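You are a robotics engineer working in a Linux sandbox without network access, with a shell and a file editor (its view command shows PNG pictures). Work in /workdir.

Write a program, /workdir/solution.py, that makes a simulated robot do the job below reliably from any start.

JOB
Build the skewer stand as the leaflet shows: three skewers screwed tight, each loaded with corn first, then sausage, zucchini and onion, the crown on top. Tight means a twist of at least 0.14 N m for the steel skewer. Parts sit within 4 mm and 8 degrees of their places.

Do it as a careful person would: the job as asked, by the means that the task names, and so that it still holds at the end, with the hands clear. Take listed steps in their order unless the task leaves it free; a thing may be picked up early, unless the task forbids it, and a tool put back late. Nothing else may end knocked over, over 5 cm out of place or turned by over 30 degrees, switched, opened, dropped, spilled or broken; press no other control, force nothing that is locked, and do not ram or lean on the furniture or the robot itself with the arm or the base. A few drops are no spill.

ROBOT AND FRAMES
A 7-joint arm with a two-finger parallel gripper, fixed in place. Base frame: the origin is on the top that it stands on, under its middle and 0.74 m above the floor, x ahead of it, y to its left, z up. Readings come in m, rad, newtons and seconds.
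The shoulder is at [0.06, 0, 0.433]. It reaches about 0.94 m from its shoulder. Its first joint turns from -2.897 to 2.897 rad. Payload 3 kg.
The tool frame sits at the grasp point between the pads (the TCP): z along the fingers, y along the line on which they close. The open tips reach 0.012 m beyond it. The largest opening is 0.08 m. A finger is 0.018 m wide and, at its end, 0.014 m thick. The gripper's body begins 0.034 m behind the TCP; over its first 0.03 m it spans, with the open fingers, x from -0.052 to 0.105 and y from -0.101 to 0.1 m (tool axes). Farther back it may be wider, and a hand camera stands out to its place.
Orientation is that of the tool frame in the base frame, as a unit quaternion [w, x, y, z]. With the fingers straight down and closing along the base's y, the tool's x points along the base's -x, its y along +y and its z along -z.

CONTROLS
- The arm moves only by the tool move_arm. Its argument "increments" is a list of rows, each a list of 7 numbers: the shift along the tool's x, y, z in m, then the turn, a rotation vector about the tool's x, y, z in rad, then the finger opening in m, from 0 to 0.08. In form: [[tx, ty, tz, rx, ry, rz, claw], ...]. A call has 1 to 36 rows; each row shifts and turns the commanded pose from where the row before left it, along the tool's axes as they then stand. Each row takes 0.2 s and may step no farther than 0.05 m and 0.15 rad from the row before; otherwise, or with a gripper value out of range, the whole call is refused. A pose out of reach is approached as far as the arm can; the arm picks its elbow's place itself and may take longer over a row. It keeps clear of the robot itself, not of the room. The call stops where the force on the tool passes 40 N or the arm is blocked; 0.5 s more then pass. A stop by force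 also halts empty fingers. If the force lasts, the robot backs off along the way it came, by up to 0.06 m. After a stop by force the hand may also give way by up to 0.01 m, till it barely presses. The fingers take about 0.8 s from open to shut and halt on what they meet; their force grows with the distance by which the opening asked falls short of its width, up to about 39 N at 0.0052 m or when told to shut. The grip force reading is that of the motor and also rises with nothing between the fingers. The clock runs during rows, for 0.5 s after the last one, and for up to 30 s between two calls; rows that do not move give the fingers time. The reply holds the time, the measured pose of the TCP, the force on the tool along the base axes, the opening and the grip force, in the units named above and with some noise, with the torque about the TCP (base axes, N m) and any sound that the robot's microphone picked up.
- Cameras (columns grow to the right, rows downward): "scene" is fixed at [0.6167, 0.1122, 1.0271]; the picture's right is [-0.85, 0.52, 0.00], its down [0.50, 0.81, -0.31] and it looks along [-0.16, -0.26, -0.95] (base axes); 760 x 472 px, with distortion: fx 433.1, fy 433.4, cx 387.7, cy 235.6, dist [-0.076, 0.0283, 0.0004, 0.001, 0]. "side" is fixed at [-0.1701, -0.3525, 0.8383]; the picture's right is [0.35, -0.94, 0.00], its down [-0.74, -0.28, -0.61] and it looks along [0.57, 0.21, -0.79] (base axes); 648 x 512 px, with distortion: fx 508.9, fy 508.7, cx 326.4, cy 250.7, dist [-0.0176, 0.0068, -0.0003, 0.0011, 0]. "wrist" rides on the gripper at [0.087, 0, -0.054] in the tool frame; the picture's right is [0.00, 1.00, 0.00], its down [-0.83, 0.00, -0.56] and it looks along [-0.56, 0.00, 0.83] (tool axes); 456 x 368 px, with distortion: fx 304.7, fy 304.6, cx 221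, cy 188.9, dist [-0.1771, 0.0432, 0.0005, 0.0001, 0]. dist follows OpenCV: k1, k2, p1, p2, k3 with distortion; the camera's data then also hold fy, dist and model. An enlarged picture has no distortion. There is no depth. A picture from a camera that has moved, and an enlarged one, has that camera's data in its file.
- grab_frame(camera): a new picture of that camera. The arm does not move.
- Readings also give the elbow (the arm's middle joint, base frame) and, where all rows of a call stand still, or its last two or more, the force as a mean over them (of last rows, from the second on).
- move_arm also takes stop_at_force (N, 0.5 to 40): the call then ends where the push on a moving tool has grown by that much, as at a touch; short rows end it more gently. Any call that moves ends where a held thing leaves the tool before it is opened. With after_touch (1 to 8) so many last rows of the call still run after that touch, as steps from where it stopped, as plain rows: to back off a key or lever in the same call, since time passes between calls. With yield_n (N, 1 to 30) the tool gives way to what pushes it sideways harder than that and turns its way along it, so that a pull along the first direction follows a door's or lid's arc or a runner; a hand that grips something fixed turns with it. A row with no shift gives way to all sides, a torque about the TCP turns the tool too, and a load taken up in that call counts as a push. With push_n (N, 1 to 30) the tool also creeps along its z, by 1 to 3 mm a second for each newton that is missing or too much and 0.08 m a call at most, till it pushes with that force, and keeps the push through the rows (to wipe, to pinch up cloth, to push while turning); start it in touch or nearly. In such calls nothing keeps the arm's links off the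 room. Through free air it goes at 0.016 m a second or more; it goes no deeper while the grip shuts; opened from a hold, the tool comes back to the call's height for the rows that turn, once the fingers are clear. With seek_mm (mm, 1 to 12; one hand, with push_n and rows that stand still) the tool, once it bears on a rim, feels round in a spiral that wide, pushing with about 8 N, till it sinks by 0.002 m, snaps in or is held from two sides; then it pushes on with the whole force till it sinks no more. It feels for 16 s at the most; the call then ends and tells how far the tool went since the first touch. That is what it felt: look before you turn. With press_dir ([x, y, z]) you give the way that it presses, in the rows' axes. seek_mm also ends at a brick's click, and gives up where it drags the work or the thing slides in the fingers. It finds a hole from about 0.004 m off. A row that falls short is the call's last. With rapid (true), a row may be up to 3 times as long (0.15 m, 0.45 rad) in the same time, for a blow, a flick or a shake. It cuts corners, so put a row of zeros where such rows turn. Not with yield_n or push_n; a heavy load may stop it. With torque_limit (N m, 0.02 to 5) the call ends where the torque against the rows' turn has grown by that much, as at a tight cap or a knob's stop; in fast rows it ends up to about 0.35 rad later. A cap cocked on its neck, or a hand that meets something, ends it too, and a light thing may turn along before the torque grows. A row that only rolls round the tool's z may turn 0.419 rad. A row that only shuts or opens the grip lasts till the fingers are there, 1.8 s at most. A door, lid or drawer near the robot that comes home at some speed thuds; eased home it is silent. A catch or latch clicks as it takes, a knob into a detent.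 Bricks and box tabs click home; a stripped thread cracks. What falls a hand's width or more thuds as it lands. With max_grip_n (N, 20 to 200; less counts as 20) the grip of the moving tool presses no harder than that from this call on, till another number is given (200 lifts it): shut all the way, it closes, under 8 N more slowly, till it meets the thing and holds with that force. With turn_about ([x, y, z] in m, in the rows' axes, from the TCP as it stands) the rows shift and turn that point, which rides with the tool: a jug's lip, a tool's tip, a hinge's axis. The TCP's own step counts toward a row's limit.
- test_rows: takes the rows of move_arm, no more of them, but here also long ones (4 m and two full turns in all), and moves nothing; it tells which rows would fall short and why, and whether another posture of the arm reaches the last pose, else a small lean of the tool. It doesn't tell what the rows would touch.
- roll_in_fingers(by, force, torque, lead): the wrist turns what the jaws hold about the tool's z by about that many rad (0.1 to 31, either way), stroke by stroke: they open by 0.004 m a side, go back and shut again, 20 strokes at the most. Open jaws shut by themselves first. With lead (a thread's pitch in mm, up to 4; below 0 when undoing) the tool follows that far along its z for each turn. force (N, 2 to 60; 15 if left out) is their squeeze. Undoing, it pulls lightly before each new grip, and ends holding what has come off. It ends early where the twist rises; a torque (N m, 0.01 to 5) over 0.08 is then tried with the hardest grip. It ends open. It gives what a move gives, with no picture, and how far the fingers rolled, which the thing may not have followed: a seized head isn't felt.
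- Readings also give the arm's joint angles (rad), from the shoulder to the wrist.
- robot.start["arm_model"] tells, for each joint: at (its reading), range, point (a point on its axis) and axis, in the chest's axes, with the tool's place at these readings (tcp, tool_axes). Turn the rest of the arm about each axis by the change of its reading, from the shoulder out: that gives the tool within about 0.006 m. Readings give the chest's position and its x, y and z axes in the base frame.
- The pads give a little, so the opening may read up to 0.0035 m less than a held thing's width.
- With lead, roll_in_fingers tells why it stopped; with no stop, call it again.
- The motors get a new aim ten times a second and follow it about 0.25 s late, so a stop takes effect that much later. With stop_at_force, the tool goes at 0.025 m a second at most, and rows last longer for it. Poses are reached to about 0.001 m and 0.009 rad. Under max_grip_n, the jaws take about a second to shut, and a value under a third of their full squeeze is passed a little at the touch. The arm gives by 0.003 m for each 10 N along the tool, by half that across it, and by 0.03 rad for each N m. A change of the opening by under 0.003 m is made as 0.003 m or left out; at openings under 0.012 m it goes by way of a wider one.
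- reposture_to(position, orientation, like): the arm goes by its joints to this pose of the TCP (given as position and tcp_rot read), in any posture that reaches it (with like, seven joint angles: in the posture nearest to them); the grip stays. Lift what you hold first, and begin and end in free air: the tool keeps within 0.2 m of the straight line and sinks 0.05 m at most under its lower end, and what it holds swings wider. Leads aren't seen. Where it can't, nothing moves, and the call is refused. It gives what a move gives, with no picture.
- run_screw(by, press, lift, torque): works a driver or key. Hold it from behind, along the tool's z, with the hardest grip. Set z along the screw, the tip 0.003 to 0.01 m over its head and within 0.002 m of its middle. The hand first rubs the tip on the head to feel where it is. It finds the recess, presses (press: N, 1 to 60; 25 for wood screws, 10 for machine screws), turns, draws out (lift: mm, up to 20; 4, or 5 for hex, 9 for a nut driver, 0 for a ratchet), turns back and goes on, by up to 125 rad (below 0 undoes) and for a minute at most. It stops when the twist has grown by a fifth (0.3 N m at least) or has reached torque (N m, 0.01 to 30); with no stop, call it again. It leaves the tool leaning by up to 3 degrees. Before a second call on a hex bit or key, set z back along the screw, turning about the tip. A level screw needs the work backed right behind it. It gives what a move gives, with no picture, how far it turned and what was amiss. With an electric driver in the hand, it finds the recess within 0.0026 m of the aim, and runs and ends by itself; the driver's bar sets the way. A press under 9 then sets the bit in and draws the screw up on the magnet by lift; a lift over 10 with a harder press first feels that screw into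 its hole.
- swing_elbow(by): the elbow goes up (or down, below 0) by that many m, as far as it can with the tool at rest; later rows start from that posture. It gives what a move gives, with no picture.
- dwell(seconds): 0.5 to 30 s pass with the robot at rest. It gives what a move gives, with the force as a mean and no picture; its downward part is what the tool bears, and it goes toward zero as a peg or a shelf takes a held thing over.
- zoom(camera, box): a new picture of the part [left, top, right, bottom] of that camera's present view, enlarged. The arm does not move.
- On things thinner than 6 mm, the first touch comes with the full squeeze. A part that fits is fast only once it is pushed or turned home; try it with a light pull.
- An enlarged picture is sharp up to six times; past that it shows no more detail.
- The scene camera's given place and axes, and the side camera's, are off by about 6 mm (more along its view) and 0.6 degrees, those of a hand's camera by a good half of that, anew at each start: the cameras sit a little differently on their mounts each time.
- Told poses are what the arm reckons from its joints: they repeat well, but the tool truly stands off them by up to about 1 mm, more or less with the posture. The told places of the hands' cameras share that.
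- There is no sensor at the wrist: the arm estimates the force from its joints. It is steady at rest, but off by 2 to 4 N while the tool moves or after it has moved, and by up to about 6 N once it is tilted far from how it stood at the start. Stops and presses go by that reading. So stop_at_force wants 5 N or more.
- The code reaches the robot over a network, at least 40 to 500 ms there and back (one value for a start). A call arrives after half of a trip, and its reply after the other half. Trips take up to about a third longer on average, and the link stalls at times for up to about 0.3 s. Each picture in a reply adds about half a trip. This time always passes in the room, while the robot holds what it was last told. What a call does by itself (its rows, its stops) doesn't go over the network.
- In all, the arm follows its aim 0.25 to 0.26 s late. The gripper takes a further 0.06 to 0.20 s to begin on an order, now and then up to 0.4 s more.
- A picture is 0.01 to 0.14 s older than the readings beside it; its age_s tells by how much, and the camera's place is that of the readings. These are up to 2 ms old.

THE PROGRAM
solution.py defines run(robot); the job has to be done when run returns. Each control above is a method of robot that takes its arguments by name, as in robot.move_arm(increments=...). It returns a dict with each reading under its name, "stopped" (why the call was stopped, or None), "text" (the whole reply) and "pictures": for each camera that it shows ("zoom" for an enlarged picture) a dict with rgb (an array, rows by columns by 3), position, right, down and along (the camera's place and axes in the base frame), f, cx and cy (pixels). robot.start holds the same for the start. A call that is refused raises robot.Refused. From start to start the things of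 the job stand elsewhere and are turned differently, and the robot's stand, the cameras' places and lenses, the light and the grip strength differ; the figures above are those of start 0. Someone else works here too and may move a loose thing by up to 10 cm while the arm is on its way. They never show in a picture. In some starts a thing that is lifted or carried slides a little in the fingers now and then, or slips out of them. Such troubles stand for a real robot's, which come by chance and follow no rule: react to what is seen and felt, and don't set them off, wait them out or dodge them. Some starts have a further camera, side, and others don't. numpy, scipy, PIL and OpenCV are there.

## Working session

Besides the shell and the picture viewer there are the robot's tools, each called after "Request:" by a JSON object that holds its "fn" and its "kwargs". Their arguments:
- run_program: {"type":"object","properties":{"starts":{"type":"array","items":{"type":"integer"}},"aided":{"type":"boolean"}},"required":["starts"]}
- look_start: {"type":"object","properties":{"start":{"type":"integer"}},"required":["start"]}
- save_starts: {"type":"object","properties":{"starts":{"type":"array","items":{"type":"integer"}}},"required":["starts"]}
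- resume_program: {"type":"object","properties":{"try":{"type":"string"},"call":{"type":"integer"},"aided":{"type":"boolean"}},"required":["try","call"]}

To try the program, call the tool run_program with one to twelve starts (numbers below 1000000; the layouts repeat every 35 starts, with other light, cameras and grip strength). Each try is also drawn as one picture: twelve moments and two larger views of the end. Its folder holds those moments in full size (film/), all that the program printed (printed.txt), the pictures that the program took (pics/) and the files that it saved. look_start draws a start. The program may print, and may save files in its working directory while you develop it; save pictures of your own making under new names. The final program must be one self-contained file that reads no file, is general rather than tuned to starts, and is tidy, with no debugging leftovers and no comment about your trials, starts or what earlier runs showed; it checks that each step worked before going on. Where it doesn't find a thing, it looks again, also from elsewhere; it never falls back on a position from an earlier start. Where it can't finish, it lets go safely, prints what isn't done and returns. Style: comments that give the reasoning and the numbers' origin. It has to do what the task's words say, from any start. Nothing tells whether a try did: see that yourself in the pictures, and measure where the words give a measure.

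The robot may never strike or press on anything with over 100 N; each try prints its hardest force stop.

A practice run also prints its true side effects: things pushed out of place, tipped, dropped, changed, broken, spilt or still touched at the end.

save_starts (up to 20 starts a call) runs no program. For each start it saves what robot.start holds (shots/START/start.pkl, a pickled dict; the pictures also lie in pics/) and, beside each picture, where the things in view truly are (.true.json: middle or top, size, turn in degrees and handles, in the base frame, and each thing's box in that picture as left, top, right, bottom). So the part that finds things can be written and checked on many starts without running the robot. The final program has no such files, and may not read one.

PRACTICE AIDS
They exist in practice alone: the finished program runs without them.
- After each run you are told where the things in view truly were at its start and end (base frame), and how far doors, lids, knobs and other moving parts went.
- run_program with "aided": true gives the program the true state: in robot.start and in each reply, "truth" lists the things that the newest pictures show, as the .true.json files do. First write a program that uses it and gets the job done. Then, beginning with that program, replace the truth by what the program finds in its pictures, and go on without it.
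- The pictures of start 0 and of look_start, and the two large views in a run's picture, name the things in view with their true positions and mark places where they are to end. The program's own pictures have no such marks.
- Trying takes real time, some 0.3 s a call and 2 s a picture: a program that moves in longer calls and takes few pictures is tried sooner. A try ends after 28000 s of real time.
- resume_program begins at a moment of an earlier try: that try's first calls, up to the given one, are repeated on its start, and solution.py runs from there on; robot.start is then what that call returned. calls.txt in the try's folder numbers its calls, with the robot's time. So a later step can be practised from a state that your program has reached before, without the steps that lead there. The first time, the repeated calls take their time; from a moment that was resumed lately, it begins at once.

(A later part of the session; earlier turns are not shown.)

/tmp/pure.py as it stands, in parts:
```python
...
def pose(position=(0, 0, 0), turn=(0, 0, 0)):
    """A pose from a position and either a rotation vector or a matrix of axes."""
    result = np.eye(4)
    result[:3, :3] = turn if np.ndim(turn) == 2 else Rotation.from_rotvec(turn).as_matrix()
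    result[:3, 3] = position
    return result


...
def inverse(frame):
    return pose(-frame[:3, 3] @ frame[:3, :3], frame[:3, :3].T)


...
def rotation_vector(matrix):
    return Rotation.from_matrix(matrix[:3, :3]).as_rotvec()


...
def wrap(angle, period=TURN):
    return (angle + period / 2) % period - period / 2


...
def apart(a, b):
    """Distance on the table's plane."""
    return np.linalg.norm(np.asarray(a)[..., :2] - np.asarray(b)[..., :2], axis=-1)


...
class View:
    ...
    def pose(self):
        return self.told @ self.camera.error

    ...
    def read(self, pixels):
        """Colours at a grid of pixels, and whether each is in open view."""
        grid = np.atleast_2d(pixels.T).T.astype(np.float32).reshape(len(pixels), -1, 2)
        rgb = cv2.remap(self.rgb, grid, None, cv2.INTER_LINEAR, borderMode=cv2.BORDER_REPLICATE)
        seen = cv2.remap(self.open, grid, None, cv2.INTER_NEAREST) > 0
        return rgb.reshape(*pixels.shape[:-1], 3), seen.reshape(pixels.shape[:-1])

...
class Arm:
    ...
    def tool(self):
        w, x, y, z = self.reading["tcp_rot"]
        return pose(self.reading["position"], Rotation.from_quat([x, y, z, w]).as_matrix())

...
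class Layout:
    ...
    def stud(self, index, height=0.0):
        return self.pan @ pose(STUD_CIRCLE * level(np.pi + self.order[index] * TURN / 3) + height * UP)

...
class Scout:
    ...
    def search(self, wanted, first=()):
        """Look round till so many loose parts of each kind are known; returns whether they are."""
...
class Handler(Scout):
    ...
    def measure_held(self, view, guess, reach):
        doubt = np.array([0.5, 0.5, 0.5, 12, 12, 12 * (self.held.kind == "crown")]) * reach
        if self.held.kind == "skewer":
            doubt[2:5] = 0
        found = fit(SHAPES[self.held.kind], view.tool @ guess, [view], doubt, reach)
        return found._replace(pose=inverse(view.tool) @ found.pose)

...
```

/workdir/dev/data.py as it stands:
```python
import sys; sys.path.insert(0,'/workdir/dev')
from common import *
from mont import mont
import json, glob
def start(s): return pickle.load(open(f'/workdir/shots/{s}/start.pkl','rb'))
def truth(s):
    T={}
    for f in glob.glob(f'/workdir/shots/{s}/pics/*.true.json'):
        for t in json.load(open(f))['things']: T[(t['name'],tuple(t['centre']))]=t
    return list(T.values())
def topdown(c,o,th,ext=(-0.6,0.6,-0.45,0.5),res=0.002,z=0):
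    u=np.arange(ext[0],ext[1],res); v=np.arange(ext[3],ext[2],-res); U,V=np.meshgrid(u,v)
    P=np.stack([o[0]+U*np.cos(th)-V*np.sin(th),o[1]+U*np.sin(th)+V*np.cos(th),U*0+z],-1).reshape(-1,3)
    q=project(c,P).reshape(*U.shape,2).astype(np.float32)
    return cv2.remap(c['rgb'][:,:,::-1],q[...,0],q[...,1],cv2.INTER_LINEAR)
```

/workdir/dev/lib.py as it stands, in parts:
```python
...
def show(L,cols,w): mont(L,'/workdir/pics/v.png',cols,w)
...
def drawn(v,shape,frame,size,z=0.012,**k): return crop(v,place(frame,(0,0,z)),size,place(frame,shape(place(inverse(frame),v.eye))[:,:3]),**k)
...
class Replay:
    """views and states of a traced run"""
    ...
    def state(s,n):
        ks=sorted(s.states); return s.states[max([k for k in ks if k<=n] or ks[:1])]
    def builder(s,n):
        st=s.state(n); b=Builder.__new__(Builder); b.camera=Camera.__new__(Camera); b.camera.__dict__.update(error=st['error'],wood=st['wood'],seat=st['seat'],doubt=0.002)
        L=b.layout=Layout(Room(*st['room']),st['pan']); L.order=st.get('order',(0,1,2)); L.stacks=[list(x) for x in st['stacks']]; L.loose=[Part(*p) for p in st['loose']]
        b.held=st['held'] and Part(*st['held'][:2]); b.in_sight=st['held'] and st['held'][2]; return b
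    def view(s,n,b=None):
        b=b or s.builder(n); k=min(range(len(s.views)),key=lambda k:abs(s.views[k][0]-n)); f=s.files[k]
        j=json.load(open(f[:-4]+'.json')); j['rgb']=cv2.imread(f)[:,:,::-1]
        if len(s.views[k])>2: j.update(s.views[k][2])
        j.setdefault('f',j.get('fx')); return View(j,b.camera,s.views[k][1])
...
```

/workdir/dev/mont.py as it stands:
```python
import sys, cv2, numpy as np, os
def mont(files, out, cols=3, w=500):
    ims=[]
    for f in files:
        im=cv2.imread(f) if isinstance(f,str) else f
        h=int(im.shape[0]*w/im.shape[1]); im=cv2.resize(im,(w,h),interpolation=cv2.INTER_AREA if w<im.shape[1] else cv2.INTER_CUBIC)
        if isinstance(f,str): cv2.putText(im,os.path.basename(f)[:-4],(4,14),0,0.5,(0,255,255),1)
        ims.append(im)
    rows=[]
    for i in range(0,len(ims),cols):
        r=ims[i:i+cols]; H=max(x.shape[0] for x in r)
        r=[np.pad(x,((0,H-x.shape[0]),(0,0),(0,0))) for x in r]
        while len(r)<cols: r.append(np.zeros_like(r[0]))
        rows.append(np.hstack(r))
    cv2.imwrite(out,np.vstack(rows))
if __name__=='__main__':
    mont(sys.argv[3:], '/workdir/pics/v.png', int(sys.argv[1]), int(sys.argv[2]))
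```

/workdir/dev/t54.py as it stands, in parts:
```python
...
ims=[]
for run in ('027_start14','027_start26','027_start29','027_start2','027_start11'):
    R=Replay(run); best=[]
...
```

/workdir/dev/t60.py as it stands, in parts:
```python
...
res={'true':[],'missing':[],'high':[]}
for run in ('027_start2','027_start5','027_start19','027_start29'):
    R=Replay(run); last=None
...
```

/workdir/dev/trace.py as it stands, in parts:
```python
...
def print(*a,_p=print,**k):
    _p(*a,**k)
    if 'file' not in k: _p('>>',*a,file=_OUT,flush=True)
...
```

Request:
{"fn": "run_program", "kwargs": {"starts": [14,5,1,6,9,12,13,15], "aided": true}}

```text
start 14: the program ran to its end; ended at 1394 s after 635 calls; force stops 0; side effects: none; picture: runs/029_start14/film.png
truly, at the start (base frame, m): skewer pan middle [0.305, 0.389, 0.013], turned -91.0 degrees; corn wheel middle [0.482, 0.717, 0.014], turned -99.0 degrees; sausage slice middle [0.356, 0.669, 0.022], turned -40.0 degrees; zucchini slice middle [0.362, 0.776, 0.011], turned -57.0 degrees; onion slice middle [0.557, 0.633, 0.012], turned -177.0 degrees; corn wheel middle [0.06, 0.607, 0.014], turned 29.0 degrees; sausage slice middle [0.094, 0.456, 0.013], turned 117.0 degrees; zucchini slice middle [0.032, 0.701, 0.011], turned -20.0 degrees; onion slice middle [0.27, 0.601, 0.021], turned 148.0 degrees; corn wheel middle [0.175, 0.532, 0.023], turned -10.0 degrees; sausage slice middle [0.253, 0.723, 0.019], turned 142.0 degrees; zucchini slice middle [0.086, 0.373, 0.011], turned 115.0 degrees; onion slice middle [0.395, 0.53, 0.021], turned 41.0 degrees; skewer crown middle [0.199, 0.156, 0.017], turned -110.0 degrees; steel skewer middle [0.396, 0.222, 0.078], turned -53.0 degrees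; steel skewer middle [0.344, 0.162, 0.078], turned -104.0 degrees
truly, at the end (base frame, m): skewer pan middle [0.296, 0.395, 0.013], turned -91.0 degrees; corn wheel middle [0.287, 0.432, 0.046], turned 171.0 degrees; sausage slice middle [0.349, 0.394, 0.073], turned 104.0 degrees; zucchini slice middle [0.287, 0.432, 0.097], turned 46.0 degrees; onion slice middle [0.286, 0.432, 0.12], turned 121.0 degrees; corn wheel middle [0.349, 0.394, 0.046], turned 148.0 degrees; sausage slice middle [0.285, 0.359, 0.073], turned 59.0 degrees; zucchini slice middle [0.349, 0.394, 0.097], turned 99.0 degrees; onion slice middle [0.349, 0.394, 0.12], turned -93.0 degrees; corn wheel middle [0.285, 0.36, 0.046], turned -128.0 degrees; sausage slice middle [0.287, 0.431, 0.073], turned -104.0 degrees; zucchini slice middle [0.285, 0.359, 0.097], turned -13.0 degrees; onion slice middle [0.285, 0.36, 0.12], turned 85.0 degrees; skewer crown middle [0.318, 0.396, 0.149], turned -91.0 degrees; steel skewer middle [0.349, 0.394, 0.092], turned 107.0 degrees; steel skewer middle [0.287, 0.432, 0.092], turned 155.0 degrees
Try 1 to screw on skewer 2 failed: the pan is not where it was
Try 1 to screw on skewer 3 failed: the pan is not where it was
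Try 1 to put corn on skewer 1 failed: stopped in row 6: the held thing left the tool; the commanded pose is now the measured one
Try 1 to put sausage on skewer 3 failed: the sausage does not look as it should
Try 2 to put sausage on skewer 3 failed: the sausage is not where it was
pull onion [-0.0867  0.024   0.    ]
The stand is built.

start 5: the program ran to its end; ended at 1228 s after 618 calls; force stops 0; side effects: none; picture: runs/029_start5/film.png
truly, at the start (base frame, m): skewer pan middle [0.322, 0.11, 0.013], turned -141.0 degrees; corn wheel middle [0.694, 0.416, 0.014], turned 125.0 degrees; sausage slice middle [0.779, 0.318, 0.013], turned -66.0 degrees; zucchini slice middle [0.506, 0.055, 0.011], turned 131.0 degrees; onion slice middle [0.663, 0.339, 0.021], turned 91.0 degrees; corn wheel middle [0.389, 0.481, 0.014], turned 3.0 degrees; sausage slice middle [0.452, 0.285, 0.022], turned -24.0 degrees; zucchini slice middle [0.787, 0.159, 0.011], turned 64.0 degrees; onion slice middle [0.666, 0.19, 0.021], turned -131.0 degrees; corn wheel middle [0.485, 0.436, 0.014], turned 30.0 degrees; sausage slice middle [0.496, 0.232, 0.022], turned 128.0 degrees; zucchini slice middle [0.528, 0.322, 0.02], turned -168.0 degrees; onion slice middle [0.597, 0.107, 0.021], turned -155.0 degrees; skewer crown middle [0.37, -0.281, 0.017], turned -174.0 degrees; steel skewer middle [0.406, -0.018, 0.078], turned -127.0 degrees; steel skewer middle [0.283, -0.043, 0.078], turned -118.0 degrees
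truly, at the end (base frame, m): skewer pan middle [0.32, 0.11, 0.013], turned -136.0 degrees; corn wheel middle [0.339, 0.142, 0.046], turned -131.0 degrees; sausage slice middle [0.34, 0.142, 0.073], turned 41.0 degrees; zucchini slice middle [0.287, 0.092, 0.097], turned 160.0 degrees; onion slice middle [0.339, 0.143, 0.12], turned 82.0 degrees; corn wheel middle [0.288, 0.092, 0.046], turned -65.0 degrees; sausage slice middle [0.287, 0.092, 0.073], turned -160.0 degrees; zucchini slice middle [0.339, 0.142, 0.097], turned 12.0 degrees; onion slice middle [0.357, 0.072, 0.12], turned -131.0 degrees; corn wheel middle [0.357, 0.072, 0.046], turned 29.0 degrees; sausage slice middle [0.357, 0.072, 0.073], turned 160.0 degrees; zucchini slice middle [0.357, 0.072, 0.097], turned -163.0 degrees; onion slice middle [0.287, 0.092, 0.12], turned 122.0 degrees; skewer crown middle [0.317, 0.099, 0.149], turned 104.0 degrees; steel skewer middle [0.339, 0.142, 0.092], turned -52.0 degrees; steel skewer middle [0.357, 0.072, 0.092], turned -45.0 degrees
Try 1 to screw on skewer 3 failed: the pan is not where it was
Try 1 to put corn on skewer 1 failed: the pan is not where it was
Try 1 to put zucchini on skewer 2 failed: the zucchini does not look as it should
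Try 2 to put zucchini on skewer 2 failed: the zucchini is not where it was
Try 1 to put the crown on failed: there is no way to put the crown on
The stand is built.

start 1: the program ran to its end; ended at 1306 s after 752 calls; force stops 0; side effects: none; picture: runs/029_start1/film.png
truly, at the start (base frame, m): skewer pan middle [0.214, -0.361, 0.013], turned -178.0 degrees; corn wheel middle [0.604, -0.125, 0.014], turned -86.0 degrees; sausage slice middle [0.362, -0.224, 0.022], turned 36.0 degrees; zucchini slice middle [0.623, -0.416, 0.011], turned 179.0 degrees; onion slice middle [0.49, -0.135, 0.012], turned -133.0 degrees; corn wheel middle [0.282, -0.208, 0.014], turned 39.0 degrees; sausage slice middle [0.561, -0.463, 0.022], turned 44.0 degrees; zucchini slice middle [0.512, -0.229, 0.02], turned 60.0 degrees; onion slice middle [0.578, -0.3, 0.017], turned -179.0 degrees; corn wheel middle [0.324, -0.085, 0.014], turned -58.0 degrees; sausage slice middle [0.537, -0.542, 0.013], turned 153.0 degrees; zucchini slice middle [0.461, -0.432, 0.02], turned 85.0 degrees; onion slice middle [0.475, -0.304, 0.021], turned 154.0 degrees; skewer crown middle [-0.011, -0.311, 0.017], turned -168.0 degrees; steel skewer middle [0.068, -0.425, 0.078], turned 163.0 degrees; steel skewer middle [0.006, -0.417, 0.078], turned 158.0 degrees
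truly, at the end (base frame, m): skewer pan middle [0.215, -0.364, 0.013], turned -174.0 degrees; corn wheel middle [0.25, -0.351, 0.046], turned 137.0 degrees; sausage slice middle [0.178, -0.358, 0.073], turned 121.0 degrees; zucchini slice middle [0.25, -0.351, 0.097], turned -153.0 degrees; onion slice middle [0.178, -0.359, 0.12], turned -165.0 degrees; corn wheel middle [0.221, -0.417, 0.046], turned 133.0 degrees; sausage slice middle [0.25, -0.351, 0.073], turned -137.0 degrees; zucchini slice middle [0.177, -0.358, 0.097], turned 110.0 degrees; onion slice middle [0.25, -0.351, 0.12], turned -159.0 degrees; corn wheel middle [0.178, -0.358, 0.046], turned -112.0 degrees; sausage slice middle [0.22, -0.416, 0.073], turned -171.0 degrees; zucchini slice middle [0.22, -0.416, 0.097], turned -124.0 degrees; onion slice middle [0.22, -0.418, 0.12], turned -87.0 degrees; skewer crown middle [0.024, -0.369, 0.017], turned 150.0 degrees; steel skewer middle [0.22, -0.417, 0.092], turned -80.0 degrees; steel skewer middle [0.178, -0.358, 0.092], turned 43.0 degrees
Try 1 to screw on skewer 2 failed: the pan is not where it was
Try 1 to screw on skewer 3 failed: the pan is not where it was
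Try 1 to put the crown on failed: the crown has slid in the fingers
Try 2 to put the crown on failed: the crown has slid in the fingers
Try 3 to put the crown on failed: the crown has slid in the fingers
Try 4 to put the crown on failed: the crown has slid in the fingers
Try 5 to put the crown on failed: the crown has slid in the fingers
Try 6 to put the crown on failed: the crown has slid in the fingers
Try 7 to put the crown on failed: the crown has slid in the fingers
Try 8 to put the crown on failed: the crown has slid in the fingers
Not done: put the crown on.

start 6: the program ran to its end; ended at 882 s after 488 calls; force stops 0; side effects: none; picture: runs/029_start6/film.png
truly, at the start (base frame, m): skewer pan middle [0.223, -0.344, 0.013], turned -174.0 degrees; corn wheel middle [0.385, -0.366, 0.023], turned 63.0 degrees; sausage slice middle [0.503, -0.542, 0.013], turned 51.0 degrees; zucchini slice middle [0.606, -0.243, 0.011], turned 159.0 degrees; onion slice middle [0.578, -0.554, 0.012], turned 112.0 degrees; corn wheel middle [0.445, -0.094, 0.014], turned 30.0 degrees; sausage slice middle [0.566, -0.161, 0.013], turned 85.0 degrees; zucchini slice middle [0.62, -0.397, 0.011], turned -29.0 degrees; onion slice middle [0.475, -0.24, 0.021], turned -169.0 degrees; corn wheel middle [0.266, -0.136, 0.014], turned 110.0 degrees; sausage slice middle [0.609, -0.313, 0.013], turned -154.0 degrees; zucchini slice middle [0.534, -0.347, 0.02], turned -37.0 degrees; onion slice middle [0.4, -0.284, 0.021], turned 42.0 degrees; skewer crown middle [-0.015, -0.328, 0.017], turned 174.0 degrees; steel skewer middle [0.064, -0.419, 0.078], turned -176.0 degrees; steel skewer middle [0.016, -0.418, 0.078], turned 175.0 degrees
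truly, at the end (base frame, m): skewer pan middle [0.225, -0.341, 0.013], turned -178.0 degrees; corn wheel middle [0.261, -0.33, 0.046], turned 66.0 degrees; sausage slice middle [0.261, -0.33, 0.073], turned 7.0 degrees; zucchini slice middle [0.227, -0.394, 0.097], turned -109.0 degrees; onion slice middle [0.261, -0.329, 0.12], turned -50.0 degrees; corn wheel middle [0.228, -0.395, 0.046], turned 153.0 degrees; sausage slice middle [0.188, -0.333, 0.073], turned 12.0 degrees; zucchini slice middle [0.261, -0.33, 0.097], turned 71.0 degrees; onion slice middle [0.228, -0.394, 0.12], turned -47.0 degrees; corn wheel middle [0.189, -0.333, 0.046], turned 60.0 degrees; sausage slice middle [0.228, -0.395, 0.073], turned -40.0 degrees; zucchini slice middle [0.188, -0.333, 0.097], turned 3.0 degrees; onion slice middle [0.188, -0.333, 0.12], turned 17.0 degrees; skewer crown middle [0.226, -0.362, 0.149], turned -177.0 degrees; steel skewer middle [0.188, -0.333, 0.092], turned 66.0 degrees; steel skewer middle [0.227, -0.394, 0.092], turned -9.0 degrees
The stand is built.

start 9: the program ran to its end; ended at 1244 s after 656 calls; force stops 0; side effects: none; picture: runs/029_start9/film.png
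truly, at the start (base frame, m): skewer pan middle [0.32, -0.313, 0.013], turned -169.0 degrees; corn wheel middle [0.628, -0.225, 0.023], turned 180.0 degrees; sausage slice middle [0.729, -0.353, 0.013], turned 123.0 degrees; zucchini slice middle [0.642, -0.116, 0.011], turned -27.0 degrees; onion slice middle [0.621, -0.476, 0.021], turned -65.0 degrees; corn wheel middle [0.5, -0.299, 0.023], turned -89.0 degrees; sausage slice middle [0.385, -0.461, 0.013], turned -109.0 degrees; zucchini slice middle [0.541, -0.113, 0.011], turned 71.0 degrees; onion slice middle [0.553, -0.445, 0.021], turned -89.0 degrees; corn wheel middle [0.467, -0.198, 0.023], turned -180.0 degrees; sausage slice middle [0.495, -0.441, 0.022], turned -151.0 degrees; zucchini slice middle [0.707, -0.463, 0.011], turned 176.0 degrees; onion slice middle [0.56, -0.236, 0.021], turned 94.0 degrees; skewer crown middle [0.143, -0.276, 0.017], turned 173.0 degrees; steel skewer middle [0.176, -0.417, 0.078], turned 156.0 degrees; steel skewer middle [0.115, -0.403, 0.078], turned -164.0 degrees
truly, at the end (base frame, m): skewer pan middle [0.317, -0.307, 0.013], turned -175.0 degrees; corn wheel middle [0.352, -0.295, 0.046], turned 26.0 degrees; sausage slice middle [0.353, -0.294, 0.073], turned -142.0 degrees; zucchini slice middle [0.322, -0.36, 0.097], turned 75.0 degrees; onion slice middle [0.353, -0.294, 0.12], turned 82.0 degrees; corn wheel middle [0.321, -0.359, 0.046], turned -2.0 degrees; sausage slice middle [0.28, -0.3, 0.073], turned -44.0 degrees; zucchini slice middle [0.28, -0.3, 0.097], turned 10.0 degrees; onion slice middle [0.322, -0.36, 0.12], turned 65.0 degrees; corn wheel middle [0.28, -0.3, 0.046], turned 178.0 degrees; sausage slice middle [0.321, -0.36, 0.073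], turned -13.0 degrees; zucchini slice middle [0.352, -0.294, 0.097], turned -53.0 degrees; onion slice middle [0.28, -0.3, 0.12], turned -44.0 degrees; skewer crown middle [0.318, -0.328, 0.149], turned -175.0 degrees; steel skewer middle [0.352, -0.294, 0.092], turned -58.0 degrees; steel skewer middle [0.28, -0.3, 0.092], turned 88.0 degrees
Try 1 to screw on skewer 2 failed: the pan is not where it was
Try 1 to screw on skewer 3 failed: the skewer does not go on
The stand is built.

start 12: the program ran to its end; ended at 1086 s after 617 calls; force stops 0; side effects: none; picture: runs/029_start12/film.png
truly, at the start (base frame, m): skewer pan middle [0.33, -0.313, 0.013], turned 180.0 degrees; corn wheel middle [0.71, -0.151, 0.014], turned -156.0 degrees; sausage slice middle [0.727, -0.44, 0.013], turned -50.0 degrees; zucchini slice middle [0.552, -0.248, 0.02], turned -178.0 degrees; onion slice middle [0.472, -0.423, 0.021], turned 174.0 degrees; corn wheel middle [0.545, -0.011, 0.014], turned -147.0 degrees; sausage slice middle [0.33, -0.446, 0.013], turned 169.0 degrees; zucchini slice middle [0.395, -0.028, 0.011], turned 77.0 degrees; onion slice middle [0.603, -0.581, 0.012], turned 10.0 degrees; corn wheel middle [0.482, -0.225, 0.023], turned -100.0 degrees; sausage slice middle [0.735, -0.496, 0.013], turned -175.0 degrees; zucchini slice middle [0.48, -0.298, 0.02], turned -83.0 degrees; onion slice middle [0.717, -0.363, 0.012], turned 24.0 degrees; skewer crown middle [0.255, -0.113, 0.017], turned 10.0 degrees; steel skewer middle [0.199, -0.367, 0.078], turned 167.0 degrees; steel skewer middle [0.108, -0.366, 0.078], turned 160.0 degrees
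truly, at the end (base frame, m): skewer pan middle [0.333, -0.319, 0.013], turned 176.0 degrees; corn wheel middle [0.37, -0.312, 0.046], turned 141.0 degrees; sausage slice middle [0.33, -0.373, 0.073], turned 36.0 degrees; zucchini slice middle [0.37, -0.312, 0.097], turned -152.0 degrees; onion slice middle [0.297, -0.307, 0.12], turned 179.0 degrees; corn wheel middle [0.329, -0.372, 0.046], turned -21.0 degrees; sausage slice middle [0.297, -0.307, 0.073], turned -107.0 degrees; zucchini slice middle [0.298, -0.307, 0.097], turned 114.0 degrees; onion slice middle [0.37, -0.311, 0.12], turned -30.0 degrees; corn wheel middle [0.298, -0.307, 0.046], turned -80.0 degrees; sausage slice middle [0.37, -0.312, 0.073], turned 100.0 degrees; zucchini slice middle [0.33, -0.373, 0.097], turned -41.0 degrees; onion slice middle [0.329, -0.372, 0.12], turned 111.0 degrees; skewer crown middle [0.342, -0.326, 0.149], turned -63.0 degrees; steel skewer middle [0.33, -0.372, 0.092], turned -70.0 degrees; steel skewer middle [0.297, -0.307, 0.092], turned -128.0 degrees
Try 1 to put corn on skewer 1 failed: the pan is not where it was
Try 1 to put sausage on skewer 3 failed: the sausage does not look as it should
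Try 1 to put zucchini on skewer 3 failed: the zucchini has slid in the fingers
pull onion [0.0019 0.06   0.    ]
The stand is built.

start 13: the program ran to its end; ended at 984 s after 560 calls; force stops 0; side effects: none; picture: runs/029_start13/film.png
truly, at the start (base frame, m): skewer pan middle [0.28, -0.313, 0.013], turned 180.0 degrees; corn wheel middle [0.578, -0.225, 0.023], turned 180.0 degrees; sausage slice middle [0.409, -0.343, 0.022], turned -83.0 degrees; zucchini slice middle [0.644, -0.573, 0.011], turned -176.0 degrees; onion slice middle [0.428, -0.222, 0.021], turned -33.0 degrees; corn wheel middle [0.35, -0.095, 0.014], turned -15.0 degrees; sausage slice middle [0.464, -0.463, 0.022], turned -17.0 degrees; zucchini slice middle [0.662, -0.169, 0.011], turned 37.0 degrees; onion slice middle [0.238, -0.455, 0.012], turned 7.0 degrees; corn wheel middle [0.67, -0.413, 0.014], turned -55.0 degrees; sausage slice middle [0.455, -0.118, 0.013], turned 64.0 degrees; zucchini slice middle [0.504, -0.242, 0.02], turned -70.0 degrees; onion slice middle [0.655, -0.298, 0.012], turned 115.0 degrees; skewer crown middle [0.119, -0.239, 0.017], turned 156.0 degrees; steel skewer middle [0.117, -0.43, 0.078], turned -162.0 degrees; steel skewer middle [0.057, -0.443, 0.078], turned -177.0 degrees
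truly, at the end (base frame, m): skewer pan middle [0.272, -0.322, 0.013], turned 179.0 degrees; corn wheel middle [0.271, -0.376, 0.046], turned -75.0 degrees; sausage slice middle [0.271, -0.375, 0.073], turned -40.0 degrees; zucchini slice middle [0.308, -0.312, 0.097], turned -47.0 degrees; onion slice middle [0.236, -0.312, 0.12], turned -55.0 degrees; corn wheel middle [0.236, -0.312, 0.046], turned -75.0 degrees; sausage slice middle [0.308, -0.312, 0.073], turned -56.0 degrees; zucchini slice middle [0.271, -0.376, 0.097], turned 115.0 degrees; onion slice middle [0.271, -0.375, 0.12], turned 14.0 degrees; corn wheel middle [0.308, -0.313, 0.046], turned 40.0 degrees; zucchini slice middle [0.235, -0.312, 0.097], turned -48.0 degrees; onion slice middle [0.308, -0.313, 0.12], turned -14.0 degrees; skewer crown middle [0.271, -0.344, 0.149], turned 179.0 degrees; steel skewer middle [0.235, -0.312, 0.092], turned 78.0 degrees; steel skewer middle [0.271, -0.375, 0.092], turned -50.0 degrees; steel skewer middle [0.308, -0.312, 0.092], turned 56.0 degrees
Try 1 to screw on skewer 2 failed: the pan is not where it was
Try 1 to tighten skewer 2 failed: the skewer does not feel tight
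The stand is built.

start 15: the program ran to its end; ended at 327 s after 160 calls; force stops 0; side effects: none; picture: runs/029_start15/film.png
truly, at the start (base frame, m): skewer pan middle [0.349, -0.094, 0.013], turned -134.0 degrees; corn wheel middle [0.583, -0.057, 0.023], turned -138.0 degrees; sausage slice middle [0.37, 0.116, 0.019], turned -148.0 degrees; zucchini slice middle [0.8, -0.018, 0.011], turned 23.0 degrees; onion slice middle [0.675, 0.138, 0.012], turned -149.0 degrees; corn wheel middle [0.327, 0.255, 0.014], turned -4.0 degrees; sausage slice middle [0.52, -0.014, 0.022], turned 96.0 degrees; zucchini slice middle [0.532, -0.111, 0.02], turned -25.0 degrees; onion slice middle [0.48, -0.163, 0.012], turned -133.0 degrees; corn wheel middle [0.524, 0.172, 0.023], turned -6.0 degrees; sausage slice middle [0.276, 0.036, 0.013], turned 50.0 degrees; zucchini slice middle [0.574, 0.246, 0.011], turned 26.0 degrees; onion slice middle [0.728, -0.103, 0.012], turned 165.0 degrees; skewer crown middle [0.158, -0.248, 0.017], turned -129.0 degrees; steel skewer middle [0.389, -0.239, 0.078], turned -153.0 degrees; steel skewer middle [0.298, -0.33, 0.078], turned -157.0 degrees
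truly, at the end (base frame, m): skewer pan middle [0.346, -0.086, 0.013], turned -139.0 degrees; corn wheel middle [0.583, -0.057, 0.023], turned -138.0 degrees; sausage slice middle [0.37, 0.116, 0.019], turned -148.0 degrees; zucchini slice middle [0.8, -0.018, 0.011], turned 23.0 degrees; onion slice middle [0.675, 0.138, 0.012], turned -149.0 degrees; corn wheel middle [0.327, 0.255, 0.014], turned -4.0 degrees; sausage slice middle [0.52, -0.014, 0.022], turned 96.0 degrees; zucchini slice middle [0.532, -0.111, 0.02], turned -25.0 degrees; onion slice middle [0.48, -0.163, 0.012], turned -133.0 degrees; corn wheel middle [0.524, 0.172, 0.023], turned -6.0 degrees; sausage slice middle [0.276, 0.036, 0.013], turned 50.0 degrees; zucchini slice middle [0.574, 0.246, 0.011], turned 26.0 degrees; onion slice middle [0.728, -0.103, 0.012], turned 165.0 degrees; skewer crown middle [0.158, -0.248, 0.017], turned -129.0 degrees; steel skewer middle [0.312, -0.103, 0.092], turned -119.0 degrees; steel skewer middle [0.149, -0.36, 0.078], turned -118.0 degrees
Try 1 to screw on skewer 2 failed: the pan is not where it was
Try 2 to screw on skewer 2 failed: it found no way there; nothing moved
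Try 3 to screw on skewer 2 failed: it found no way there; nothing moved
Try 4 to screw on skewer 2 failed: it found no way there; nothing moved
Try 5 to screw on skewer 2 failed: it found no way there; nothing moved
Try 6 to screw on skewer 2 failed: it found no way there; nothing moved
Try 7 to screw on skewer 2 failed: it found no way there; nothing moved
Try 8 to screw on skewer 2 failed: it found no way there; nothing moved
Not done: screw on skewer 2, tighten skewer 2, screw on skewer 3, tighten skewer 3, put corn on skewer 1, put corn on skewer 2, put corn on skewer 3, put sausage on skewer 1, put sausage on skewer 2, put sausage on skewer 3, put zucchini on skewer 1, put zucchini on skewer 2, put zucchini on skewer 3, put onion on skewer 1, put onion on skewer 2, put onion on skewer 3, put the crown on.
```

```bash
cd /workdir; for s in 5 13; do sed -n '1,/SCREW_ON 2/p' runs/029_start$s/trace.txt | cut -c1-150 | grep -v "locate\|plan gap\|held\|sink"; done; sed -n '/>>/,$p' runs/029_start15/trace.txt | head -12 | cut -c1-200
```

```text
24/29   elbow 0.20 -> 0.12 q3 0.75 [ 0.  -0.2 -0.1]
55/83   elbow 0.25 -> 0.17 q3 1.00 [0. 0. 0.]
58/87 surveyed; seat [ 2.5  2.  -0.3] pan [0.3285 0.1014] true-est [ 0.9 -0.5  0. ] tilt 0 {'skewer': [1.0, 1.0, 1.0], 'corn': [1.0, 1.0, 1.0], 'sausa
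58/87 SCREW_ON 0
60/92   elbow 0.43 -> 0.14 q3 0.35 [-0.1  0.  -0.2]
60/92   reposture from [ 0.01 -0.38  0.35  2.64  0.17  0.87  0.86]
74/113   pan moved [-0.4  0.5] -0.00 deg
77/118   ! stopped in row 8: touch z 0.1599 F [-0.9, -1.0, -1.7]
84/126   ! stopped in row 14: touch z 0.1524 F [-0.9, 0.4, -2.6]
96/220   skewer []
96/220 TIGHTEN 0
104/231   follow_pan [-0.1 -0.1] -0.42 deg true-est [ 0.1 -0.9  0. ] tilt 0
111/249   twist 0.20 0.0283
115/255   twist 0.05 0.0283
119/261   twist 0.14 0.0283
123/268   twist 0.17 0.0286
124/270   skewer []
124/270 SCREW_ON 1
136/286   pan moved [-0.3 -1.4] 0.36 deg
138/291   ! stopped in row 16: touch z 0.153 F [4.2, -2.2, -4.6]
157/388   skewer [(0.092, -31.0, 0)]
157/388 TIGHTEN 1
165/399   follow_pan [-0.2 -0.7] -0.34 deg true-est [ 0.5 -0.7  0. ] tilt 0
172/418   twist 0.14 0.028
176/424   twist 0.17 0.0283
180/430   twist 0.29 0.0283
184/436   twist 0.35 0.0286
185/439   skewer [(0.092, -49.0, 0)]
185/439 SCREW_ON 2
40/56   elbow 0.21 -> 0.15 q3 -1.22 [-0.2 -0.3 -0.2]
63/94 surveyed; seat [ 1.3  2.  -7.4] pan [ 0.2796 -0.3253] true-est [0.4 0.6 0. ] tilt 0 {'skewer': [1.0, 1.0, 0.9], 'corn': [1.0, 1.0, 1.0], 'sausag
63/94 SCREW_ON 0
81/121   ! stopped in row 12: touch z 0.1534 F [1.4, 0.0, -1.5]
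88/170   skewer [(0.092, 97.0, 0)]
88/170 TIGHTEN 0
96/179   follow_pan [-0.1  0.3] -0.10 deg true-est [0.6 0.2 0. ] tilt 0
103/197   twist 0.22 0.0279
107/203   twist 0.01 0.0282
111/209   twist 0.09 0.0282
115/215   twist 0.28 0.0288
116/217   skewer [(0.092, 82.0, 0)]
116/217 SCREW_ON 1
>> Try 1 to screw on skewer 2 failed: the pan is not where it was
137/246   follow_pan [-4.2 -5.4] 3.19 deg true-est [ 0.5 -0.3  0. ] tilt 0
137/246 SET_DOWN
141/255   ! stopped in row 22: touch z 0.1364 F [1.9, 1.1, 2.0]
143/257 SCREW_ON 1
160/279   ! stopped in row 13: touch z 0.1534 F [2.7, -4.0, -2.4]
173/370   skewer [(0.092, -25.0, 0)]
173/370 TIGHTEN 1
181/380   follow_pan [-0.4 -1. ] -0.29 deg true-est [ 0.  -0.5  0. ] tilt 0
188/399   twist 0.12 0.0282
192/405   twist 0.05 0.0285
196/411   twist 0.13 0.0285
200/417   twist 0.16 0.0285
>> Try 1 to tighten skewer 2 failed: the skewer does not feel tight
209/429   follow_pan [-3.8 -1.9] -2.69 deg true-est [0.3 0.4 0. ] tilt 0
209/429 TIGHTEN 1
217/438   follow_pan [0. 0.] -0.02 deg true-est [0.2 0.4 0. ] tilt 0
224/456   twist 0.39 0.0282
228/462   twist 0.20 0.0282
232/467   twist 0.12 0.0282
236/473   twist 0.15 0.0279
237/475   skewer [(0.092, -50.0, 0)]
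237/475 SCREW_ON 2
>> Try 1 to screw on skewer 2 failed: the pan is not where it was
138/299   elbow 0.39 -> 0.21 q3 -2.61 [0.1 0.1 0.4]
138/299   reposture from [ 2.23  0.4  -2.61  2.63  0.26  0.88 -3.33]
>> Try 2 to screw on skewer 2 failed: it found no way there; nothing moved
141/302   elbow 0.21 -> 0.11 q3 -2.84 [ 0.   0.1 -0.1]
141/302   reposture from [ 2.46  0.37 -2.84  2.64  0.14  0.86 -3.24]
>> Try 3 to screw on skewer 2 failed: it found no way there; nothing moved
143/303   reposture from [ 2.46  0.37 -2.83  2.64  0.14  0.85 -3.23]
>> Try 4 to screw on skewer 2 failed: it found no way there; nothing moved
145/305   reposture from [ 2.42  0.37 -2.8   2.64  0.16  0.86 -3.25]
>> Try 5 to screw on skewer 2 failed: it found no way there; nothing moved
147/306   reposture from [ 2.38  0.38 -2.76  2.64  0.18  0.86 -3.26]
```

```bash
cd /workdir && sed -n '/LOAD crown/,$p' runs/029_start1/trace.txt | grep -v "follow_pan\|sink\|touch" | head -36 | cut -c1-160; grep -h "elbow" runs/029_*/trace.txt | awk '{a=$3<0?-$3:$3; b=$5<0?-$5:$5; printf "%.1f>%.1f\n",a,b}' | sort | uniq -c | tr '\n' ';'
```

```text
536/970 LOAD crown 2
541/976   locate 2 crown True [-0.013 -0.3    0.   ] tilt 0 true-est [ -6.  -18.3   0. ] tilt 0
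541/976   plan gap 30 lean 0.45 r 0.31 twist 146 q3 -0.12
548/985   held o 0.0227 ref-est [-0.3  0.1 -0.2] now-ref [0.  0.2 0.1] 0.6 deg s0.47 true-est [ -8.5 -16.5  -0.7] tilt 0
>> Try 1 to put the crown on failed: the crown has slid in the fingers
557/997 SET_DOWN
563/1013 LOAD crown 2
568/1018   locate 2 crown True [ 0.03 -0.36  0.  ] tilt 0 true-est [-16.8  -8.7   0. ] tilt 0
568/1018   plan gap 30 lean 0.45 r 0.36 twist 95 q3 -0.14
575/1028   held o 0.0227 ref-est [-0.3 -0.1 -1.3] now-ref [0.1 0.2 0.1] 0.5 deg s0.44 true-est [ -8.5 -16.7   0.5] tilt 0
>> Try 2 to put the crown on failed: the crown has slid in the fingers
584/1039 SET_DOWN
590/1055 LOAD crown 2
595/1060   locate 2 crown True [ 0.031 -0.36   0.   ] tilt 0 true-est [-16.9  -9.1   0. ] tilt 0
595/1060   plan gap 30 lean 0.45 r 0.36 twist 94 q3 -0.23
602/1069   held o 0.0227 ref-est [-0.4 -0.1 -1.5] now-ref [ 0.1  0.2 -0. ] 0.3 deg s0.44 true-est [ -8.2 -17.5  -0.4] tilt 0
>> Try 3 to put the crown on failed: the crown has slid in the fingers
611/1081 SET_DOWN
617/1096 LOAD crown 2
622/1102   locate 2 crown True [ 0.031 -0.36   0.   ] tilt 0 true-est [-17.   -8.9   0. ] tilt 0
622/1102   plan gap 30 lean 0.45 r 0.36 twist 94 q3 -0.31
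629/1111   held o 0.0227 ref-est [-0.5 -0.  -1.3] now-ref [0.1 0.2 0.2] 1.0 deg s0.45 true-est [ -8.9 -16.8   0.1] tilt 0
>> Try 4 to put the crown on failed: the crown has slid in the fingers
638/1123 SET_DOWN
644/1139 LOAD crown 2
649/1144   locate 2 crown True [ 0.031 -0.36   0.   ] tilt 0 true-est [-16.8  -9.1   0. ] tilt 0
649/1144   plan gap 30 lean 0.45 r 0.36 twist 95 q3 -0.42
656/1153   held o 0.0228 ref-est [-0.3 -0.2 -1.5] now-ref [ 0.1  0.2 -0.1] 0.2 deg s0.43 true-est [ -8.3 -17.3  -0.2] tilt 1
>> Try 5 to put the crown on failed: the crown has slid in the fingers
665/1165 SET_DOWN
671/1180 LOAD crown 2
676/1186   locate 2 crown True [ 0.031 -0.361  0.   ] tilt 0 true-est [-16.5  -8.8   0. ] tilt 0
676/1186   plan gap 30 lean 0.45 r 0.36 twist 95 q3 -0.52
683/1195   held o 0.0227 ref-est [-0.3 -0.1 -1.4] now-ref [ 0.1  0.2 -0. ] 0.3 deg s0.49 true-est [ -9.  -17.1   0.2] tilt 0
>> Try 6 to put the crown on failed: the crown has slid in the fingers
692/1206 SET_DOWN
      1 0.2>0.0;     24 0.2>0.1;      6 0.2>0.2;      1 0.3>0.0;      3 0.3>0.1;     16 0.3>0.2;      1 0.3>0.3;      6 0.4>0.1;      6 0.4>0.2;      1 0.5>0.1;      6 0.5>0.2;      3 0.5>0.3;      1 0.6>0.1;      2 0.6>0.2;      2 0.7>0.2;      1 0.8>0.1;      1 0.8>0.2;      1 0.9>0.3;      1 1.0>0.4;      1 1.0>0.5;
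```

```bash
cd /workdir/dev && cat > t62.py <<'E'
from lib import *
import re
for run in sys.argv[1:]:
  for d in sorted(glob.glob('/workdir/runs/'+run)):
    R=Replay(d.split('/')[-1]); C={c[0]:c for c in R.calls}; T=open(d+'/trace.txt').read()
    for m in re.finditer(r'(\d+)/\d+ TIGHTEN (\d)',T):
        n=int(m.group(1)); b=R.builder(n); st=b.layout.stud(int(m.group(2)))[:3,3] if 'order' in R.state(n) else b.layout.stud(int(m.group(2)))[:3,3]
        end=int(re.search(r'(\d+)/\d+   skewer|>>',T[m.end():]).group(1) or n+28); out=[]
        p0=None
        for k in range(n+6,end+1):
            t=C[k][10] or []; pan=[x for x in t if x['name']=='skewer pan']; sk=[x for x in t if x['name']=='steel skewer' and apart(x['centre'],st)<0.02]
            if not pan: continue
            if p0 is None: p0=pan[0]; s0=sk and sk[0]['yaw']
            o=(round(wrap(pan[0]['yaw']-p0['yaw'],360)),round(wrap(sk[0]['yaw']-s0,360)) if sk and s0!=[] else None,round(apart(pan[0]['centre'],p0['centre'])*1e3))
            if not out or out[-1][1]!=o: out.append((k-n,o))
        print(d[-11:],m.group(2),' '.join('%d:%s/%s/%s'%(k,*o) for k,o in out[1:]))
E
OMP_NUM_THREADS=1 python3 t62.py '027_start1*' '029_start1*' | cut -c1-190
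```

```text
027_start11 2 
027_start11 0 15:0/-12/0 25:0/-13/0 35:0/-14/0
027_start11 1 18:0/-8/0 28:0/-9/0
027_start14 2 
027_start14 0 15:0/-8/0 25:0/-13/0 35:0/-18/0
027_start14 1 15:0/-12/0 25:0/-18/0
027_start19 2 15:0/-11/0 35:-1/-12/1
027_start19 0 18:0/-12/0 28:0/-20/0
027_start19 1 
/029_start1 0 13:0/-13/0 17:0/-18/0 20:0/-18/1 24:1/-17/4 25:1/-17/6
/029_start1 1 18:0/-15/0 22:0/-18/1 25:1/-17/2 26:2/-16/4 29:3/-16/4 30:4/-15/8 33:2/-16/7
/029_start1 2 20:1/None/1
029_start12 0 14:0/-10/0 18:0/-21/0 26:0/-22/1
029_start12 1 14:0/-15/0 18:0/-17/0
029_start12 2 17:0/None/1 20:-1/None/2 21:-3/None/7 25:-3/None/8 28:-3/None/7
029_start13 0 13:0/-13/0 16:0/-12/1 17:0/-13/1 20:1/-13/3 21:2/-14/4 24:2/-13/6 25:3/-15/8
029_start13 1 13:0/-10/0 17:0/-13/0 20:0/-14/0 21:0/-15/0 24:-1/-15/1 25:-3/-19/3
029_start13 1 13:0/-1/0 17:0/-3/0 21:0/-6/0
029_start13 2 26:-1/None/1
029_start14 0 21:-1/None/2 25:-4/None/7 28:-3/None/6
029_start14 1 14:0/-11/0 18:0/-12/0 21:1/-12/1 22:2/-13/6
029_start14 2 14:0/-13/0 18:0/-18/0 25:1/-18/0
029_start15 0 13:0/-13/0 16:0/-14/1 17:-1/-18/3 20:-1/-19/3 21:-3/-20/5 24:-3/-20/6 25:-5/-22/8 28:-4/-21/8
```

```bash
cd /workdir/dev && cat > t63.py <<'E'
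from lib import *
import re
ims=[]
for run in ('029_start1','029_start5','029_start6','029_start9','029_start12','029_start13','029_start14','027_start19','027_start2','027_start24','027_start26'):
    R=Replay(run); T=open(R.dir+'/trace.txt').read(); T=T[T.index('LOAD crown'):]
    for m in list(re.finditer(r'(\d+)/\d+   held',T))[:2]:
        n=int(m.group(1)); b=R.builder(n); v=R.view(n,b); out=[]
        if not b.held or b.in_sight is None: continue
        n0=max(k[0] for k in R.views if k[0]<n-2 and k[1]<0.03) ; v0=R.view(n0,b); f0=b.measure_held(v0,b.in_sight,0.002)
        for r in (0.002,0.008):
            f=b.measure_held(v,b.in_sight,r); out.append('s%.2f n%d d%s %.1f'%(f.support,f.count,((f.pose-b.in_sight)[:3,3]*1e3).round(1),np.degrees(np.linalg.norm(rotation_vector(f.pose@inverse(b.in_sight))))))
        print(run,n,'grip s%.2f'%f0.support,*out,sep=' | ')
        if run in('029_start1','027_start19') and len(ims)<8:
            ims+=[drawn(v0,crown_shape,v0.tool@b.in_sight,0.12,n=440),drawn(v,crown_shape,v.tool@b.in_sight,0.12,n=440)]
show(ims,4,440)
E
OMP_NUM_THREADS=1 python3 t63.py
```

```text
029_start1 | 548 | grip s0.70 | s0.47 n133 d[0.  0.2 0.1] 0.6 | s0.55 n135 d[-0.7  1.7  1.6] 4.4
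029_start1 | 575 | grip s0.74 | s0.44 n134 d[0.1 0.2 0.1] 0.5 | s0.58 n137 d[-1.  -1.7  2.7] 4.8
029_start5 | 608 | grip s0.78 | s0.85 n62 d[ 0.1  0.1 -0. ] 0.4 | s0.90 n62 d[-0.1 -0.1  0.5] 1.7
029_start6 | 477 | grip s0.82 | s0.81 n63 d[0.4 0.  0. ] 0.4 | s0.81 n63 d[ 0.3 -0.   2.1] 6.0
029_start9 | 648 | grip s0.82 | s0.79 n63 d[-0.2 -0.2  0.1] 0.4 | s0.83 n64 d[-1.1 -0.3  2.4] 5.0
029_start12 | 607 | grip s0.75 | s0.78 n60 d[0. 0. 0.] 0.5 | s0.82 n62 d[-0.5 -0.2  1. ] 1.8
029_start13 | 549 | grip s0.75 | s0.79 n63 d[ 0.5 -0.1 -0. ] 0.3 | s0.78 n64 d[ 0.5 -0.1  0.5] 1.8
029_start14 | 609 | grip s0.66 | s0.63 n73 d[ 0.3  0.1 -0.2] 0.3 | s0.81 n74 d[ 1.3  0.3 -1.7] 2.7
027_start19 | 567 | grip s0.62 | s0.54 n93 d[-0.3  0.  -0.1] 1.1 | s0.79 n87 d[0.4 0.3 0.4] 6.0
027_start19 | 597 | grip s0.75 | s0.64 n61 d[0.9 0.5 0.9] 1.0 | s0.94 n65 d[-1.8  0.2  8.3] 3.4
027_start2 | 683 | grip s0.84 | s0.66 n87 d[ 0.   0.3 -0.2] 0.3 | s0.71 n85 d[ 0.2 -0.1 -0.9] 2.3
027_start24 | 596 | grip s0.30 | s0.68 n75 d[ 0.7 -0.2  0.5] 0.6 | s0.67 n76 d[ 1.4 -0.   0.1] 1.1
027_start26 | 595 | grip s0.81 | s0.67 n127 d[ 0.1  0.  -0.2] 0.6 | s0.63 n126 d[ 0.4 -0.  -0.8] 1.6
```

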